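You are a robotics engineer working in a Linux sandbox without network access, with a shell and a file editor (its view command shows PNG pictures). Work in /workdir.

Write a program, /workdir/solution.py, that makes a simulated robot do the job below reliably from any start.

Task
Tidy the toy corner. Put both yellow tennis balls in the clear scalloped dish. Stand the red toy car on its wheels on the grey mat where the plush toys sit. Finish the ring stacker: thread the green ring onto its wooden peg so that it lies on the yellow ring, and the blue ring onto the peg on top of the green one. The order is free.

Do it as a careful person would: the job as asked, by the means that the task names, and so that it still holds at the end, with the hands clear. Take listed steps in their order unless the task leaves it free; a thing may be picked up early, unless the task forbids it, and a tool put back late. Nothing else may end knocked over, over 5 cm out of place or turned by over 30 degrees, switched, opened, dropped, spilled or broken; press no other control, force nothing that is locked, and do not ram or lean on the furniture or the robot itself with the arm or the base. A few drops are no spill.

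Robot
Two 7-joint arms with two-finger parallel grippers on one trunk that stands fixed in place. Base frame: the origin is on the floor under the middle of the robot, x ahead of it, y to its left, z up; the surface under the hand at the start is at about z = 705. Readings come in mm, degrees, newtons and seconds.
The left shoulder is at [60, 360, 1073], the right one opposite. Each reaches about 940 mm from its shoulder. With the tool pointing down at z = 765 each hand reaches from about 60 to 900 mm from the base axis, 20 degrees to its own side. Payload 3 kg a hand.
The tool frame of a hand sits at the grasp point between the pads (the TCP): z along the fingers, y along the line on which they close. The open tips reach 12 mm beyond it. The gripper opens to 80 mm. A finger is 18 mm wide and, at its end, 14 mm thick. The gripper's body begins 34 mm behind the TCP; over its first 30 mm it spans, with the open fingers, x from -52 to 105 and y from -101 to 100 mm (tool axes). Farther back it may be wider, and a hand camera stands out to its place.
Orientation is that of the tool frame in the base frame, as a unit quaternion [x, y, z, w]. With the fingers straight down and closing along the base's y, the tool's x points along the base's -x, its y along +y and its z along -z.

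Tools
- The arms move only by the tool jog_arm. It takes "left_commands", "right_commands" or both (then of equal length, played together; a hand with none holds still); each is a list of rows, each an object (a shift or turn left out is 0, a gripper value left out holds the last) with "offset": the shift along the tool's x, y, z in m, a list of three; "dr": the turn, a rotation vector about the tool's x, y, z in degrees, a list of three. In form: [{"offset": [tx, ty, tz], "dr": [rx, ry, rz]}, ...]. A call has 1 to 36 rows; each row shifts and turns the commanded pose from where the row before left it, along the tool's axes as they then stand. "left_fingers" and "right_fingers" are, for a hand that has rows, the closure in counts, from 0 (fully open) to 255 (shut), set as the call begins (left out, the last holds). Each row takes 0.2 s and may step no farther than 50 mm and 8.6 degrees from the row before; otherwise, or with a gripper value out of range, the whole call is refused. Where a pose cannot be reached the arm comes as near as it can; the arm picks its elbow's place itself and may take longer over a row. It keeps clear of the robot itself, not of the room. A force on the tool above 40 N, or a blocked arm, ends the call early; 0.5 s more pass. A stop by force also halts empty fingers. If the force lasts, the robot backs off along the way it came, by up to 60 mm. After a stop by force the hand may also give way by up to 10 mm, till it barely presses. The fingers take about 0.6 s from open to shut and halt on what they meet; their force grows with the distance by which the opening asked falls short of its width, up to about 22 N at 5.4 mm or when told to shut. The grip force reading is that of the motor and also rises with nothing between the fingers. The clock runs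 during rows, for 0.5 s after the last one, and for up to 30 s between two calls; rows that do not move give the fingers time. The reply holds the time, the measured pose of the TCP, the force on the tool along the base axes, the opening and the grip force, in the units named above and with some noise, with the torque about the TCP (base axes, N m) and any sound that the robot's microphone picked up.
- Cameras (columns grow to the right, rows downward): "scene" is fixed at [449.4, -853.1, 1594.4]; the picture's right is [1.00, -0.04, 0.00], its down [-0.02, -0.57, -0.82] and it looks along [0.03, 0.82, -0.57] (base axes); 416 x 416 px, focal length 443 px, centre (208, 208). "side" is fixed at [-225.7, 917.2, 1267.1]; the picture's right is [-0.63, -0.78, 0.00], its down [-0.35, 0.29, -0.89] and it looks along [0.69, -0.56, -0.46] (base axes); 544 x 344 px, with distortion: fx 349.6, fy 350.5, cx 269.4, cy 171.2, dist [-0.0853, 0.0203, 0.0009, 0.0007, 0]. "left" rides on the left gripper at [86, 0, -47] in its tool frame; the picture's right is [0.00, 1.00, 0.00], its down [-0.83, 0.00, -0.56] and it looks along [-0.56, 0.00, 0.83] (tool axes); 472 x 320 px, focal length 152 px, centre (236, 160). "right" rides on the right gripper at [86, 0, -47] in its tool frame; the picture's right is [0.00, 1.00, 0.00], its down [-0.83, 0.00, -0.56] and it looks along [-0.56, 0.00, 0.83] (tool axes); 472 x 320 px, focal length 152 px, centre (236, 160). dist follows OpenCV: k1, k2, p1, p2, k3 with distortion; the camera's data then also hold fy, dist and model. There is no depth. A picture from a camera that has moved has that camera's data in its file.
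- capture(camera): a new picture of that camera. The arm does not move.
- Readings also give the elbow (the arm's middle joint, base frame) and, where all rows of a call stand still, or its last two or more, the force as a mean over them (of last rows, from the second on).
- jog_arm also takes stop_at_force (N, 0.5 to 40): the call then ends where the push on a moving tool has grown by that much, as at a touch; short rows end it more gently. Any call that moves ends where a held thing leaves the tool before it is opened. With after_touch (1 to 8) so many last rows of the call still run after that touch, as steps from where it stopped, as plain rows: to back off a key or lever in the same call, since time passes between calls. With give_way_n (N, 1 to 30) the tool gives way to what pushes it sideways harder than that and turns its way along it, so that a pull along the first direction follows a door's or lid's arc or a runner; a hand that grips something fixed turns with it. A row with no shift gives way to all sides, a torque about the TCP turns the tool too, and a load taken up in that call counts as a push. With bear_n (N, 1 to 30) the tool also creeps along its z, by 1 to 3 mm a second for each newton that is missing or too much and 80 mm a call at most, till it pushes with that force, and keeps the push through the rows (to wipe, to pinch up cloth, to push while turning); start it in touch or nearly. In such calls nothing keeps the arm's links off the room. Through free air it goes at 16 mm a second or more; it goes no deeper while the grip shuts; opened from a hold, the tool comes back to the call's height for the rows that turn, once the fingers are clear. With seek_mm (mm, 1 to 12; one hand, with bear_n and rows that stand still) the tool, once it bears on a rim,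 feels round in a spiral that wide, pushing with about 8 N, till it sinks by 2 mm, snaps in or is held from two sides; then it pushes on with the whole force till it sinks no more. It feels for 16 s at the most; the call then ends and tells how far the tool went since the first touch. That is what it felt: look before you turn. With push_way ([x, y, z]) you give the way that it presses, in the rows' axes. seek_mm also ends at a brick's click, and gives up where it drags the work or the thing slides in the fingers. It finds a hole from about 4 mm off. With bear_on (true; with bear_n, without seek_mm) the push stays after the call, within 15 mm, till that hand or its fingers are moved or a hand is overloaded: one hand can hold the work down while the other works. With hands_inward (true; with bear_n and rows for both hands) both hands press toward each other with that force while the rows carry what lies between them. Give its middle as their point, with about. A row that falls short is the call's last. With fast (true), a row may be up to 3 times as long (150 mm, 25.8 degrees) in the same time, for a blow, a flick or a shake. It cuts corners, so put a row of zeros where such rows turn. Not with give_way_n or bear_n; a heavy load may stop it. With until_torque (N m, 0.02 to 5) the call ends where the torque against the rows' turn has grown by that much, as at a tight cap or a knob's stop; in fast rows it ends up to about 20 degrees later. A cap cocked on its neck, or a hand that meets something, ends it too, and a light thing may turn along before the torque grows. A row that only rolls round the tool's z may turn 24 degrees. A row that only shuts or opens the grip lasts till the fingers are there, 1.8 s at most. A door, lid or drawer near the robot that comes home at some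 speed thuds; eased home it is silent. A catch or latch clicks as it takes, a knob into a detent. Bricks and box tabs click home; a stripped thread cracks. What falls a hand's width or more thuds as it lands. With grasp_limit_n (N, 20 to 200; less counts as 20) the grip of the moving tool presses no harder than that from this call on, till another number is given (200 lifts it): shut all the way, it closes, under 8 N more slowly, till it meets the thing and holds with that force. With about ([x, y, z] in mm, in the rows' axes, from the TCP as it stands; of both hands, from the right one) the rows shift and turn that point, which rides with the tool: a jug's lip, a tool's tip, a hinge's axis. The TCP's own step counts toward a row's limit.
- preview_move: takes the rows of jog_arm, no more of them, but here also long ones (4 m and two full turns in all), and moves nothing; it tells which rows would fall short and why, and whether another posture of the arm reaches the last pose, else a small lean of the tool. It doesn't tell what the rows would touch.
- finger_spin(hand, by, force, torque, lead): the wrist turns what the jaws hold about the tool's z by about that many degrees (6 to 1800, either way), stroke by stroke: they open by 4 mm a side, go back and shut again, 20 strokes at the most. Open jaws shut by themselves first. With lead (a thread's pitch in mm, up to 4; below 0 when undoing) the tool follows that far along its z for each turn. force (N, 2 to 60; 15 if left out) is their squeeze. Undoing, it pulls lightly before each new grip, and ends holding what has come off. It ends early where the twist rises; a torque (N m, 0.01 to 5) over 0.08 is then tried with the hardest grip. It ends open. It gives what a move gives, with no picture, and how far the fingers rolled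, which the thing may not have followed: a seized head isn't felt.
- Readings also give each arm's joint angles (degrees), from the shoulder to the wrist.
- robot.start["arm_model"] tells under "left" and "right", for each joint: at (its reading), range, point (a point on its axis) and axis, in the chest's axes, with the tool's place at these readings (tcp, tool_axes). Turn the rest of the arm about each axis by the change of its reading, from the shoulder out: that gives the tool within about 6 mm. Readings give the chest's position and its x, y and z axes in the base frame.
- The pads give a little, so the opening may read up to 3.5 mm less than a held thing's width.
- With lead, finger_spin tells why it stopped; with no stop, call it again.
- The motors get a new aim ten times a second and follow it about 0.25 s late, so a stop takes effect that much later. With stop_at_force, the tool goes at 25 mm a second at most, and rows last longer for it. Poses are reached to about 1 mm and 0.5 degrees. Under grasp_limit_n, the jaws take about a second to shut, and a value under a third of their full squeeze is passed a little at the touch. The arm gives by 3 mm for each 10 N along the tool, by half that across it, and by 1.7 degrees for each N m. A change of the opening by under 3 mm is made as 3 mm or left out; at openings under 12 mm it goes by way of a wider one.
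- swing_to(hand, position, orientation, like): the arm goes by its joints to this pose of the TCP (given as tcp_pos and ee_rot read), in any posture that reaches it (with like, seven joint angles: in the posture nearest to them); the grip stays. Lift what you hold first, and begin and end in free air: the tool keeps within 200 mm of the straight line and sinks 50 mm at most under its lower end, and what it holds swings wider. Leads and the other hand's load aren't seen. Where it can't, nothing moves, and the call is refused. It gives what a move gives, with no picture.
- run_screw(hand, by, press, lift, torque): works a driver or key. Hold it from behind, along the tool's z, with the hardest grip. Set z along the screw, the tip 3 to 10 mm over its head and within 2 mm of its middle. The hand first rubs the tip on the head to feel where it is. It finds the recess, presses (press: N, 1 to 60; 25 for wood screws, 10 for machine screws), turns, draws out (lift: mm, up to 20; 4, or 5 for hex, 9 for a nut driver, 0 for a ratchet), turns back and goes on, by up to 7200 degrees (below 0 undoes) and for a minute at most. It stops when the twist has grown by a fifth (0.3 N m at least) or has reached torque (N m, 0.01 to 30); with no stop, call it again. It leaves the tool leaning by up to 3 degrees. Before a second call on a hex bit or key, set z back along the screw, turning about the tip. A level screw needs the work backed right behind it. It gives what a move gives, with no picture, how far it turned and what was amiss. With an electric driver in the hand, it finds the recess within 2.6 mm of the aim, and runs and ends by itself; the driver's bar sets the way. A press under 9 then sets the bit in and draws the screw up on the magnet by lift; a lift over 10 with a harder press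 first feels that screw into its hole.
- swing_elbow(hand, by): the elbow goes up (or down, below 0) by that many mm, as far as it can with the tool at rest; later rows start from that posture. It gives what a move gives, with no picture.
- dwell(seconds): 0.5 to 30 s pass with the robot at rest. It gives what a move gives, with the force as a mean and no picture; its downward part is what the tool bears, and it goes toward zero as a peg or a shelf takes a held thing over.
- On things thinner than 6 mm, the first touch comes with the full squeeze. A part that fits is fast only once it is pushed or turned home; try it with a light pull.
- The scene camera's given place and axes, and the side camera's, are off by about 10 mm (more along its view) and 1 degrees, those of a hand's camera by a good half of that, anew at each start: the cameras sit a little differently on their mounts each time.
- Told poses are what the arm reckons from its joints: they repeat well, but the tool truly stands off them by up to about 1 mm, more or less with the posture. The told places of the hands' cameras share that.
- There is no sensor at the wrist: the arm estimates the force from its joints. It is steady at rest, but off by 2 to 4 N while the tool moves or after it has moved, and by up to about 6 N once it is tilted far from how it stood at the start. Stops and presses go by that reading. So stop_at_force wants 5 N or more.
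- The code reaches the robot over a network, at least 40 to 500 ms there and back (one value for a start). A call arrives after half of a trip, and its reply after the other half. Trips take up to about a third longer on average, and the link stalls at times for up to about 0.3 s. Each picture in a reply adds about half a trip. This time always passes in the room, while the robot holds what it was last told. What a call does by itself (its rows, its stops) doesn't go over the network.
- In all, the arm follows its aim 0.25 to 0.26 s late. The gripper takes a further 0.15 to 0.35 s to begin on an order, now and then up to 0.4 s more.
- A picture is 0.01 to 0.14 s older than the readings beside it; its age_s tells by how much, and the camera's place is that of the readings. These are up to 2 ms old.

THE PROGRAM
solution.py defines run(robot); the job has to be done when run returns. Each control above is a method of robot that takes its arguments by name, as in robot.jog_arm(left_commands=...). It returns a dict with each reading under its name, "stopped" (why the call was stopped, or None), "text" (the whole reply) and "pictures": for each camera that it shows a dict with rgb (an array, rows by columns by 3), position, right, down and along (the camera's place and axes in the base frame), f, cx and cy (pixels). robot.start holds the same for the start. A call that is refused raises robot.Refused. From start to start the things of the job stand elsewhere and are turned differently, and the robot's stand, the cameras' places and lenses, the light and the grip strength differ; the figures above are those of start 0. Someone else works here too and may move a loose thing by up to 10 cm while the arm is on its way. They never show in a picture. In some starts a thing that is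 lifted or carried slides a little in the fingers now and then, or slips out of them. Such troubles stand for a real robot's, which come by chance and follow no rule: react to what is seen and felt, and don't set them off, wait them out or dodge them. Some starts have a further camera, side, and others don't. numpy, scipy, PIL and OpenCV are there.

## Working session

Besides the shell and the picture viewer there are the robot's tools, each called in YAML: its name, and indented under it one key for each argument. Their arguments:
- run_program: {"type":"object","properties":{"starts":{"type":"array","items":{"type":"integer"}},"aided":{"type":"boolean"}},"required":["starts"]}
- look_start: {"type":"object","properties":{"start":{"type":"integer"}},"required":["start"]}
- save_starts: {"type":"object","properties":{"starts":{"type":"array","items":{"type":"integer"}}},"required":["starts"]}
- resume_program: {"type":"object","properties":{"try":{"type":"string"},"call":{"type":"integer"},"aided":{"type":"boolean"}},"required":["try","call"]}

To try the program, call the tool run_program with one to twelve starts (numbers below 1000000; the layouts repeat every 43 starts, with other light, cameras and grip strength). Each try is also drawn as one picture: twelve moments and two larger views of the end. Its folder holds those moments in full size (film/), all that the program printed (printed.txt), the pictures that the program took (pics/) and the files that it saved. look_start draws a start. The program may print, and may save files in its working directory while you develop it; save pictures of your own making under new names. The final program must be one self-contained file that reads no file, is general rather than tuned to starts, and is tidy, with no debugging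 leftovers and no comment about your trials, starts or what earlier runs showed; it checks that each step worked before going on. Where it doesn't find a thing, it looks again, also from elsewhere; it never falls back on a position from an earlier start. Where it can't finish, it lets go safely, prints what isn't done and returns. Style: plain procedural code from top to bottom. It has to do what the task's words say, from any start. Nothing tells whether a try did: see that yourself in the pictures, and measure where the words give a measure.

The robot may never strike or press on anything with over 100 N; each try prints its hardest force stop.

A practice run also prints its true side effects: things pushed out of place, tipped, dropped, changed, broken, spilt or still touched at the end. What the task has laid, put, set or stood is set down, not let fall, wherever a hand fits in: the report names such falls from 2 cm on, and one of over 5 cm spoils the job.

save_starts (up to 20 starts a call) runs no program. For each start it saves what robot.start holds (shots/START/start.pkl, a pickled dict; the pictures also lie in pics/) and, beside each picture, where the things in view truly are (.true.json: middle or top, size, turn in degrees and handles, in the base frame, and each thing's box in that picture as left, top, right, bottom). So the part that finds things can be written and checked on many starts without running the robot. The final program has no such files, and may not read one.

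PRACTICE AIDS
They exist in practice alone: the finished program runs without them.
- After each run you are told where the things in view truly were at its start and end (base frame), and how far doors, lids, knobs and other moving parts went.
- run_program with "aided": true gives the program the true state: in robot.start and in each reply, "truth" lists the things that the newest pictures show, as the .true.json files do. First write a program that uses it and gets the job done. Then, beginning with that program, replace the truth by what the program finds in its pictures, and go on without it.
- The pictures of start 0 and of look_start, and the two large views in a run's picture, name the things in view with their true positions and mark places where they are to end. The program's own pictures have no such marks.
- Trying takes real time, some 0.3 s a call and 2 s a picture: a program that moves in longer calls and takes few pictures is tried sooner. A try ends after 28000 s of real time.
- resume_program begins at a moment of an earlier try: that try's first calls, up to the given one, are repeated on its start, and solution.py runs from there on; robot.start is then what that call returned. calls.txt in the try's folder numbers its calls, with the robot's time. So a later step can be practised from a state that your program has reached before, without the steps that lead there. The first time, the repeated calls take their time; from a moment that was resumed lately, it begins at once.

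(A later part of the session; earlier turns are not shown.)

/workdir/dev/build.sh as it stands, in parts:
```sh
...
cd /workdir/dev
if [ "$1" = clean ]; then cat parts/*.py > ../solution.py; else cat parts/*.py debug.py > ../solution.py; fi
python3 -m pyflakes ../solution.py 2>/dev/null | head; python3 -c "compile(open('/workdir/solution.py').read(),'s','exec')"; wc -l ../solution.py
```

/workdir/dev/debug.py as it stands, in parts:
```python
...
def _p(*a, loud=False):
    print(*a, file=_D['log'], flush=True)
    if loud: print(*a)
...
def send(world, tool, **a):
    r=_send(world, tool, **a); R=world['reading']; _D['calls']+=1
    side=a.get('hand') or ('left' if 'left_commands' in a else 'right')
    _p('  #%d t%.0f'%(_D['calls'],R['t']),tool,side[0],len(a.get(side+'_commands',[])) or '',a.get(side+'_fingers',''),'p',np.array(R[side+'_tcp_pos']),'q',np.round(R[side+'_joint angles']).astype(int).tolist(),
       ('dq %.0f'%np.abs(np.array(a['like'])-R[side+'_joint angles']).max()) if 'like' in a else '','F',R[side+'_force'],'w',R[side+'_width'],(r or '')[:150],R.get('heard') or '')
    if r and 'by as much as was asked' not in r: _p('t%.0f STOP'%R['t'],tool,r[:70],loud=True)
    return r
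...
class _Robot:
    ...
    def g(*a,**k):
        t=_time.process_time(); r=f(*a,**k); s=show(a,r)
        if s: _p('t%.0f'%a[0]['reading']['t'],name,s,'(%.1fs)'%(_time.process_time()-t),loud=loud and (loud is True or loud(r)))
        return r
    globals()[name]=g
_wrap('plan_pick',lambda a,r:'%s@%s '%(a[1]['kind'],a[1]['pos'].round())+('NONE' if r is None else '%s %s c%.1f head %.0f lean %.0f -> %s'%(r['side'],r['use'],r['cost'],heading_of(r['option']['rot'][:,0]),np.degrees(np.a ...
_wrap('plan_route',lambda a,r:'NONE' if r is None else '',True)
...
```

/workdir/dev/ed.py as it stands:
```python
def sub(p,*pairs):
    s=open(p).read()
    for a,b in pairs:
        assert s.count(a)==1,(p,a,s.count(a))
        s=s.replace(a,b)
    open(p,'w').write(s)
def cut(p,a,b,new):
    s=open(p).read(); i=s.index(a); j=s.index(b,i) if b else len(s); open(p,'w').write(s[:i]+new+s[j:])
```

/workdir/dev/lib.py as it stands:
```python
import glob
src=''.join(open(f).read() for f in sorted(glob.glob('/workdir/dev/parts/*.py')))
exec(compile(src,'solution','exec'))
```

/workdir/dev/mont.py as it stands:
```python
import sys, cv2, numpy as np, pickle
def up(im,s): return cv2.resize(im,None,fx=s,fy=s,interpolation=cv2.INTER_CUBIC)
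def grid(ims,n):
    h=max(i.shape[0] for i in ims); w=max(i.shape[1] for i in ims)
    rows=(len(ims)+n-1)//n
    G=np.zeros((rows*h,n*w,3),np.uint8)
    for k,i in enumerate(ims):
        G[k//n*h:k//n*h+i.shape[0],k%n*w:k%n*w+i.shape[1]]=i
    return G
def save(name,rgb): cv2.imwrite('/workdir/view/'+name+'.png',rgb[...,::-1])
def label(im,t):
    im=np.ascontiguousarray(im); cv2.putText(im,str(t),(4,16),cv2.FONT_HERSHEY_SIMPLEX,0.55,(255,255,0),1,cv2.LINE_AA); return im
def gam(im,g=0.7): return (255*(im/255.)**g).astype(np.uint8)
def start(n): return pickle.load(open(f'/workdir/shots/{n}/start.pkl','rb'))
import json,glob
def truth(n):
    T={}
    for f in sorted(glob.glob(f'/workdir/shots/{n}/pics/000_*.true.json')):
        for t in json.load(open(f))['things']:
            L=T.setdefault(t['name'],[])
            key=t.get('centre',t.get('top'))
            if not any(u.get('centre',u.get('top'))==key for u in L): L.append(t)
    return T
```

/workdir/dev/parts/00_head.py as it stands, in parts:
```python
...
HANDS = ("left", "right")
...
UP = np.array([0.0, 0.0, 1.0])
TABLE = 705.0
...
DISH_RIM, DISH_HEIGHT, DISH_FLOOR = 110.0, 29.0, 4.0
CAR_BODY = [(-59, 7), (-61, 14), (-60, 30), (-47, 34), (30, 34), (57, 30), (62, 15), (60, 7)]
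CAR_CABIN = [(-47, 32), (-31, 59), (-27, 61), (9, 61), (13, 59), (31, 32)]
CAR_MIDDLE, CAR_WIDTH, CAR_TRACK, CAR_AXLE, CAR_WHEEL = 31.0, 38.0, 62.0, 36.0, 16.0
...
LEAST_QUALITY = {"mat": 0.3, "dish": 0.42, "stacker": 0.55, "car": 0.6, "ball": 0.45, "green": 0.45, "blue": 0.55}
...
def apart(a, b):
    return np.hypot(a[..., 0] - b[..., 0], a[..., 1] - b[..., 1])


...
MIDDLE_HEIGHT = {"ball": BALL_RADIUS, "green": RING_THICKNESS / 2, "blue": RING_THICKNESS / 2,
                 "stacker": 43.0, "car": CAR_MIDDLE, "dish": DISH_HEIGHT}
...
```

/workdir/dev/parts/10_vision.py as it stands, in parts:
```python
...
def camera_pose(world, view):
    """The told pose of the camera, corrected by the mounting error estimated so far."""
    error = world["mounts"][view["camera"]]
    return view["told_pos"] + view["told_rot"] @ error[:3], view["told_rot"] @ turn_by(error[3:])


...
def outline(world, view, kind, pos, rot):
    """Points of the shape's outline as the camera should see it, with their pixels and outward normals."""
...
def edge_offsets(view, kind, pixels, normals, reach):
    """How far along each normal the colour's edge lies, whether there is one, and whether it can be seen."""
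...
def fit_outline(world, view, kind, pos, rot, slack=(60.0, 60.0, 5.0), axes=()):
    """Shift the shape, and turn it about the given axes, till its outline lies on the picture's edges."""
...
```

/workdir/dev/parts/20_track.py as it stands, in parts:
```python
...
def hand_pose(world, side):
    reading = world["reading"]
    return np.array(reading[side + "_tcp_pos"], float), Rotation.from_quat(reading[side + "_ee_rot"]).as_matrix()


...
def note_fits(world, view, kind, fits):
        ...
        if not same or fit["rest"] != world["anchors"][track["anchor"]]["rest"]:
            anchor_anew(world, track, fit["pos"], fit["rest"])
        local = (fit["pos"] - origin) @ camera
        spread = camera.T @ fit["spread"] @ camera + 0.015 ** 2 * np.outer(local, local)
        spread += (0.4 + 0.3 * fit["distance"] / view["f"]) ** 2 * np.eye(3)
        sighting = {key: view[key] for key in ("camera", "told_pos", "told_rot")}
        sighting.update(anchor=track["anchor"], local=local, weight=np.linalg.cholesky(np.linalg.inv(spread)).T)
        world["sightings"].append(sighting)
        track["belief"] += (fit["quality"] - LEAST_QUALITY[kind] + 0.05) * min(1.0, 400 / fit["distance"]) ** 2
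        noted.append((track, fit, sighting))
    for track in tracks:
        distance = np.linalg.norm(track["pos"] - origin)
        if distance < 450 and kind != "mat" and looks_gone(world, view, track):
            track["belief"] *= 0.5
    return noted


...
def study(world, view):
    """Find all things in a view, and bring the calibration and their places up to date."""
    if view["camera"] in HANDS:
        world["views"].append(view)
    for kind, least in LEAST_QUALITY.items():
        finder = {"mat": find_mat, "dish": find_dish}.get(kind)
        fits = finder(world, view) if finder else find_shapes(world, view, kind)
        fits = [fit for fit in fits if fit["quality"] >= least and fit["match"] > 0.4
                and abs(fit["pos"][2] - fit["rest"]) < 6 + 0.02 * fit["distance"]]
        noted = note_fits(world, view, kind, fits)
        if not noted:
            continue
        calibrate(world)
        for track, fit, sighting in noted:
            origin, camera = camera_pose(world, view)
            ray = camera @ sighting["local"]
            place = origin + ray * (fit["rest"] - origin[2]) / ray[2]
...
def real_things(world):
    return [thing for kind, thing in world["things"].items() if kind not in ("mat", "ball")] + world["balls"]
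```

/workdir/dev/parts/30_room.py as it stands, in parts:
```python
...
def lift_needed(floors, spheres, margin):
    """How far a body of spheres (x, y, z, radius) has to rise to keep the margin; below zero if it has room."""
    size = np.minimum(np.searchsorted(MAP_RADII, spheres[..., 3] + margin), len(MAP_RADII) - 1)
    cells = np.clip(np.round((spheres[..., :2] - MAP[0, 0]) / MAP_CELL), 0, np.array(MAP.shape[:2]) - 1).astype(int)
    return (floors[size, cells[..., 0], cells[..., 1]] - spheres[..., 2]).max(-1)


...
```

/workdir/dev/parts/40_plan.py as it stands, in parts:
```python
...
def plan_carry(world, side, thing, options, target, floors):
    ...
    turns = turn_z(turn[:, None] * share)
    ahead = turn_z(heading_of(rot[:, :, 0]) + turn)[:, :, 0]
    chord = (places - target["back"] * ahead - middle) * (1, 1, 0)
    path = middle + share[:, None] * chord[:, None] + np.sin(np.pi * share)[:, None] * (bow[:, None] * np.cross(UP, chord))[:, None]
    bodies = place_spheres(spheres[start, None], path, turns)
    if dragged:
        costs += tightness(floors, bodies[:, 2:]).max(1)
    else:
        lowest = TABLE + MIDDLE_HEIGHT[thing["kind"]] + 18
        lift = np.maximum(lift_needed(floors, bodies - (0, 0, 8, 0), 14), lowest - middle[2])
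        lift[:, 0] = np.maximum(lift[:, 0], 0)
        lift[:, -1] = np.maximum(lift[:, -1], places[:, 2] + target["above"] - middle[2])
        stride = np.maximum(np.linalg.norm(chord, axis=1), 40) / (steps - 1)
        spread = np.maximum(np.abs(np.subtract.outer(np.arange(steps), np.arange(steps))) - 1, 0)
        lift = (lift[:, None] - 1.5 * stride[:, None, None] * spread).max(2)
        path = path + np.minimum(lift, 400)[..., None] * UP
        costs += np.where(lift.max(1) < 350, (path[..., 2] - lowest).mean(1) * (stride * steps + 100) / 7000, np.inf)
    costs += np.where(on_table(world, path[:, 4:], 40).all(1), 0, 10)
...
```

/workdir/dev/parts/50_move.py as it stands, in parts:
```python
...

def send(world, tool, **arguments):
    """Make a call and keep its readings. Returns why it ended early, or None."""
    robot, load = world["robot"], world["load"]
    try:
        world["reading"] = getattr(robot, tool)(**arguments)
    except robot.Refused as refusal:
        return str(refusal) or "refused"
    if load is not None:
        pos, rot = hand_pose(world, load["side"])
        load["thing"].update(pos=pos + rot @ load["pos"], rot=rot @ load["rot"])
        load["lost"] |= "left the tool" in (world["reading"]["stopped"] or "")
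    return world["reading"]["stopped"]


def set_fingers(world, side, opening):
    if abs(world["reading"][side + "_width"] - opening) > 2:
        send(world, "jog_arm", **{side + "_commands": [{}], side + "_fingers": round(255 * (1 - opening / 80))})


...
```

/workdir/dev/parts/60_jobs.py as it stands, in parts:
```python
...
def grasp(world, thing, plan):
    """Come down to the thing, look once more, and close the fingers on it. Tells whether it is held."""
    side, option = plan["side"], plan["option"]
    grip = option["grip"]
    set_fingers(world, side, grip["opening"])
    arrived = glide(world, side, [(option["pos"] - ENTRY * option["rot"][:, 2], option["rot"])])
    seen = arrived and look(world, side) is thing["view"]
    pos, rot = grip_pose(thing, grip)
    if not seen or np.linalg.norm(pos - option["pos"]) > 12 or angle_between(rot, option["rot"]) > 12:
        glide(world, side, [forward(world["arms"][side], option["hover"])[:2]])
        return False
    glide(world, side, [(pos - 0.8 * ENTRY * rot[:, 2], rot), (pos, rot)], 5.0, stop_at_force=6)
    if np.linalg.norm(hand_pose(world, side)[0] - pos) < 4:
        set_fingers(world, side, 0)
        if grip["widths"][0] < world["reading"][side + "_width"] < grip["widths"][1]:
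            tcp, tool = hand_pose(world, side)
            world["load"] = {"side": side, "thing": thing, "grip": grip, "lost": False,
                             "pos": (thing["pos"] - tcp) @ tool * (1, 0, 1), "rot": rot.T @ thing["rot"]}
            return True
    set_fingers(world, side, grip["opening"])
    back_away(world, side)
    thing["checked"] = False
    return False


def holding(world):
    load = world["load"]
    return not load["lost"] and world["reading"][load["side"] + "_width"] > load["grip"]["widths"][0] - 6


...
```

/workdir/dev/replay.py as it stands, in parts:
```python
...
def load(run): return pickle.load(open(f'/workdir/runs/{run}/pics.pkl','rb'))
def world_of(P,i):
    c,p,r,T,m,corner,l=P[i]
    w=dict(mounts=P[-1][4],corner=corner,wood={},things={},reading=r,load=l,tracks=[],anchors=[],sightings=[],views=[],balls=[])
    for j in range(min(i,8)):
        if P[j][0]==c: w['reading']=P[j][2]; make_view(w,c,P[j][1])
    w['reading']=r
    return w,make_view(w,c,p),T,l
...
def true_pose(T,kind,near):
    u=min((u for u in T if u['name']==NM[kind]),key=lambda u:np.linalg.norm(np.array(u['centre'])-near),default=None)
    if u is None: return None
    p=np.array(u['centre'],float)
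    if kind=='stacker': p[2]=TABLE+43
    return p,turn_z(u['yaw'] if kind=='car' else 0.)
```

View /workdir/view/show.png

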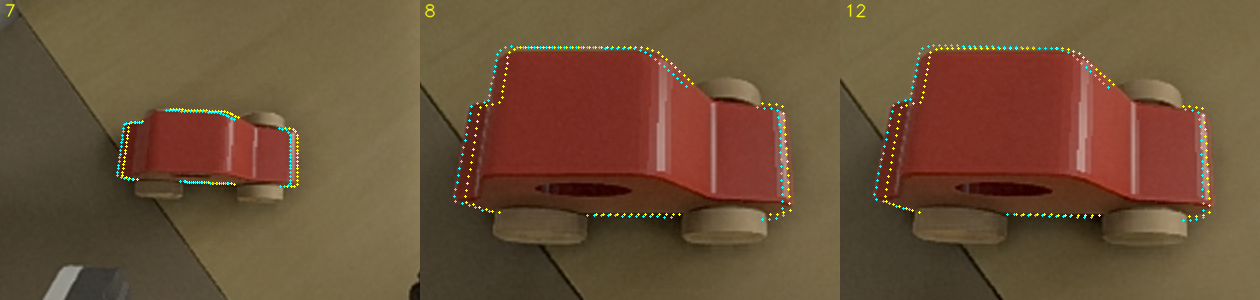

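```bash
cd /workdir/dev; cat > t_prof.py <<'E'
from replay import *
import glob,lib
from scipy.optimize import least_squares
V=[]
for run in sorted(glob.glob('/workdir/runs/00[678]_*')):
    P=load(run.split('/')[-1])
    for i,(c,p,r,T,m,corner,l) in enumerate(P):
        if c not in HANDS or l is not None: continue
        tp=true_pose(T,'car',np.array(p['position']))
        if tp is None or np.linalg.norm(tp[0]-p['position'])>235: continue
        w,v,T,l=world_of(P,i); 
        for k in ('pixels','red','blue','light','yellow'): v.pop(k)
        v['masks']={'car':v['masks']['car']}; v['strength']={'car':v['strength']['car']}; v['rgb']=v['rgb'].astype(np.uint8)
        w['reading']=None
        V.append((w,v,tp))
print(len(V)); pickle.dump(V,open('/tmp/carviews.pkl','wb'))
E
python3 t_prof.py; cat > t_prof2.py <<'E'
from replay import *
V=pickle.load(open('/tmp/carviews.pkl','rb'))
R=[];Q=[];E=[]
for w,v,(pos,rot) in V:
    f=fit_outline(w,v,'car',pos,rot,axes=[UP]); 
    if f is None: continue
    Q.append(f['quality']); o=camera_pose(w,v)[0]; ray=f['pos']-o; E.append((o+ray*(736-o[2])/ray[2]-pos)@rot)
    f=fit_outline(w,v,'car',pos,rot,slack=(0.7,0.7,0.3),axes=[UP])
    pts,px,nr=outline(w,v,'car',f['pos'],f['rot']); off,good,seen=edge_offsets(v,'car',px,nr,4.0)
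    loc=(pts-f['pos'])@f['rot']+(0,0,31); d=np.linalg.norm(pts-o,axis=1)
    R.append(np.column_stack([loc,off*d/v['f'],good])[seen])
R=np.vstack(R); print('quality',np.percentile(Q,[0,5,25,50]),'err mean',np.mean(E,0),'sd',np.std(E,0),'max',np.abs(E).max(0))
for name,prof in (('body',CAR_BODY),('cabin',CAR_CABIN)):
    for k,(x,z) in enumerate(prof):
        s=(np.hypot(R[:,0]-x,R[:,2]-z)<0.3)&(np.abs(R[:,1])<16); x2,z2=prof[(k+1)%len(prof)]
        t=((R[:,0]-x)*(x2-x)+(R[:,2]-z)*(z2-z))/((x2-x)**2+(z2-z)**2)
        s2=(t>0.1)&(t<0.9)&(np.hypot(R[:,0]-x-t*(x2-x),R[:,2]-z-t*(z2-z))<0.3)
        def st(s): g=s&(R[:,4]>0); return 'n%d good%.2f off %s'%(s.sum(),g.sum()/max(s.sum(),1),np.percentile(R[g,3],[25,50,75]) if g.sum() else '')
        print(name,(x,z),'across:',st(s),'| side edge:',st(s2))
E
python3 t_prof2.py
```

```text
101
quality [0.5 0.6 0.7 0.9] err mean [-0.6 -0.1  0. ] sd [1.4 1.5 0. ] max [4.8 4.8 0. ]
body (-59, 7) across: n11 good1.00 off [0.1 0.2 0.3] | side edge: n22 good0.59 off [-2.4 -0.5  0.1]
body (-61, 14) across: n130 good0.95 off [0.1 0.8 1.6] | side edge: n60 good0.90 off [-1.  -0.1  0.2]
body (-60, 30) across: n1022 good0.94 off [1.4 2.2 3.2] | side edge: n479 good0.94 off [-0.   0.2  0.5]
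body (-47, 34) across: n0 good0.00 off  | side edge: n179 good1.00 off [0.5 0.9 1.2]
body (30, 34) across: n0 good0.00 off  | side edge: n306 good0.96 off [-0.6 -0.3 -0.1]
body (57, 30) across: n617 good0.89 off [1.1 1.8 3. ] | side edge: n133 good0.94 off [-0.3  0.   0.3]
body (62, 15) across: n562 good0.91 off [0.3 0.6 1.5] | side edge: n21 good0.76 off [-1.6 -1.4 -0.9]
body (60, 7) across: n0 good0.00 off  | side edge: n279 good0.60 off [-6.5 -1.1 -0.1]
cabin (-47, 32) across: n0 good0.00 off  | side edge: n54 good0.98 off [-0.1  0.1  0.5]
cabin (-31, 59) across: n143 good0.92 off [0.5 0.8 1.8] | side edge: n90 good0.99 off [-0.7 -0.3 -0.1]
cabin (-27, 61) across: n0 good0.00 off  | side edge: n2009 good0.99 off [-0.5 -0.3 -0.1]
cabin (9, 61) across: n0 good0.00 off  | side edge: n176 good1.00 off [-0.4 -0.2  0. ]
cabin (13, 59) across: n17 good1.00 off [1.5 2.9 3. ] | side edge: n510 good0.97 off [-0.   0.2  0.4]
cabin (31, 32) across: n0 good0.00 off  | side edge: n83 good0.99 off [0.2 0.8 1.2]
```

```bash
cd /workdir/dev; python3 - <<'E'
from ed import *
sub('parts/00_head.py',('CAR_BODY = [(-59, 7), (-61, 14), (-60, 30), (-47, 34), (30, 34), (57, 30), (62, 15), (60, 7)]','CAR_BODY = [(-60, 8), (-62, 14), (-62, 31), (-47, 34), (30, 34), (59, 31), (62, 20), (61, 8)]'),
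('CAR_CABIN = [(-47, 32), (-31, 59), (-27, 61), (9, 61), (13, 59), (31, 32)]','CAR_CABIN = [(-47, 33), (-32, 59), (-27, 61), (9, 61), (15, 59), (32, 33)]'))
E
python3 t_prof2.py
```

```text
quality [0.6 0.7 0.9 1. ] err mean [-0.3  0.   0. ] sd [1.1 1.1 0. ] max [3.3 2.7 0. ]
body (-60, 8) across: n11 good1.00 off [-1.  -0.7 -0.4] | side edge: n22 good0.73 off [-2.  -0.9 -0.2]
body (-62, 14) across: n125 good0.91 off [-0.8 -0.3  0.1] | side edge: n64 good0.88 off [-1.3 -0.9 -0.5]
body (-62, 31) across: n995 good0.92 off [-0.3  0.   0.3] | side edge: n606 good0.94 off [-0.2  0.1  0.4]
body (-47, 34) across: n0 good0.00 off  | side edge: n155 good1.00 off [0.4 0.8 1.1]
body (30, 34) across: n0 good0.00 off  | side edge: n439 good0.95 off [-0.8 -0.5 -0.2]
body (59, 31) across: n700 good0.86 off [-1.2 -0.3 -0. ] | side edge: n74 good0.96 off [-1.  -0.7 -0.5]
body (62, 20) across: n364 good0.93 off [0.1 0.3 0.6] | side edge: n31 good0.87 off [-1.5 -0.8 -0.7]
body (61, 8) across: n100 good0.96 off [0.  0.3 0.5] | side edge: n275 good0.63 off [-6.7 -1.  -0.2]
cabin (-47, 33) across: n0 good0.00 off  | side edge: n56 good0.96 off [-0.2  0.3  1.2]
cabin (-32, 59) across: n124 good0.99 off [0.1 0.2 0.6] | side edge: n118 good0.96 off [-0.5 -0.3 -0.2]
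cabin (-27, 61) across: n0 good0.00 off  | side edge: n1982 good0.99 off [-0.4 -0.2 -0.1]
cabin (9, 61) across: n0 good0.00 off  | side edge: n263 good0.99 off [-0.4 -0.2 -0. ]
cabin (15, 59) across: n9 good1.00 off [0.3 0.8 0.8] | side edge: n427 good0.97 off [-0.3 -0.1  0.1]
cabin (32, 33) across: n0 good0.00 off  | side edge: n83 good0.96 off [0.1 0.7 1.1]
```

```bash
cd /workdir/dev; python3 - <<'E'
from ed import *
cut('parts/50_move.py','def send(','def set_fingers','''def send(world, tool, **arguments):
    """Make a call and keep its readings. Returns why it ended early, or None."""
    robot, load = world["robot"], world["load"]
    try:
        world["reading"] = getattr(robot, tool)(**arguments)
    except robot.Refused as refusal:
        return str(refusal) or "refused"
    stopped = world["reading"]["stopped"]
    if stopped and "left the tool" in stopped:
        world["reading"] = robot.dwell(seconds=0.8)
    if load is not None:
        pos, rot = hand_pose(world, load["side"])
        load["thing"].update(pos=pos + rot @ load["pos"], rot=rot @ load["rot"])
    return stopped


''')
sub('parts/60_jobs.py',(''' "grip": grip, "lost": False,
''',''' "grip": grip,
'''),('not load["lost"] and ',''))
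sub('parts/40_plan.py',('lift_needed(floors, bodies - (0, 0, 8, 0), 14)','lift_needed(floors, bodies - (0, 0, sag, 0), 14)'),
('''        lowest = TABLE + MIDDLE_HEIGHT[thing["kind"]] + 18
''','''        lowest, sag = TABLE + MIDDLE_HEIGHT[thing["kind"]] + 18, 20 if thing["kind"] == "car" else 8
'''))
sub('parts/20_track.py',('''        fits = [fit for fit in fits if fit["quality"] >= least and fit["match"] > 0.4
''','''        known = [thing["pos"] for thing in real_things(world) if thing["kind"] == kind and thing["checked"]]
        fits = [fit for fit in fits if fit["quality"] >= least - 0.15 * any(apart(fit["pos"], pos) < 12 for pos in known)
                and fit["match"] > 0.4
'''),('''        track["belief"] += (fit["quality"] - LEAST_QUALITY[kind] + 0.05) *''','''        track["belief"] += max(fit["quality"] - LEAST_QUALITY[kind] + 0.05, 0.0) *'''))
sub('debug.py',("np.degrees(np.arccos(-r['option']['rot'][2,2]))","np.degrees(np.arccos(min(1,-r['option']['rot'][2,2])))"),
("    if r and 'by as much as was asked' not in r: _p('t%.0f STOP'%R['t'],tool,r[:70],loud=True)","    if r and 'by as much as was asked' not in r: _p('t%.0f STOP'%R['t'],tool,(world['load']['thing']['kind']+' z%.0f'%(world['load']['thing']['pos'][2]-705)) if world['load'] else '',r.split('): ')[-1][:50],loud=True)"))
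E
./build.sh
```

```text
1489 ../solution.py
```

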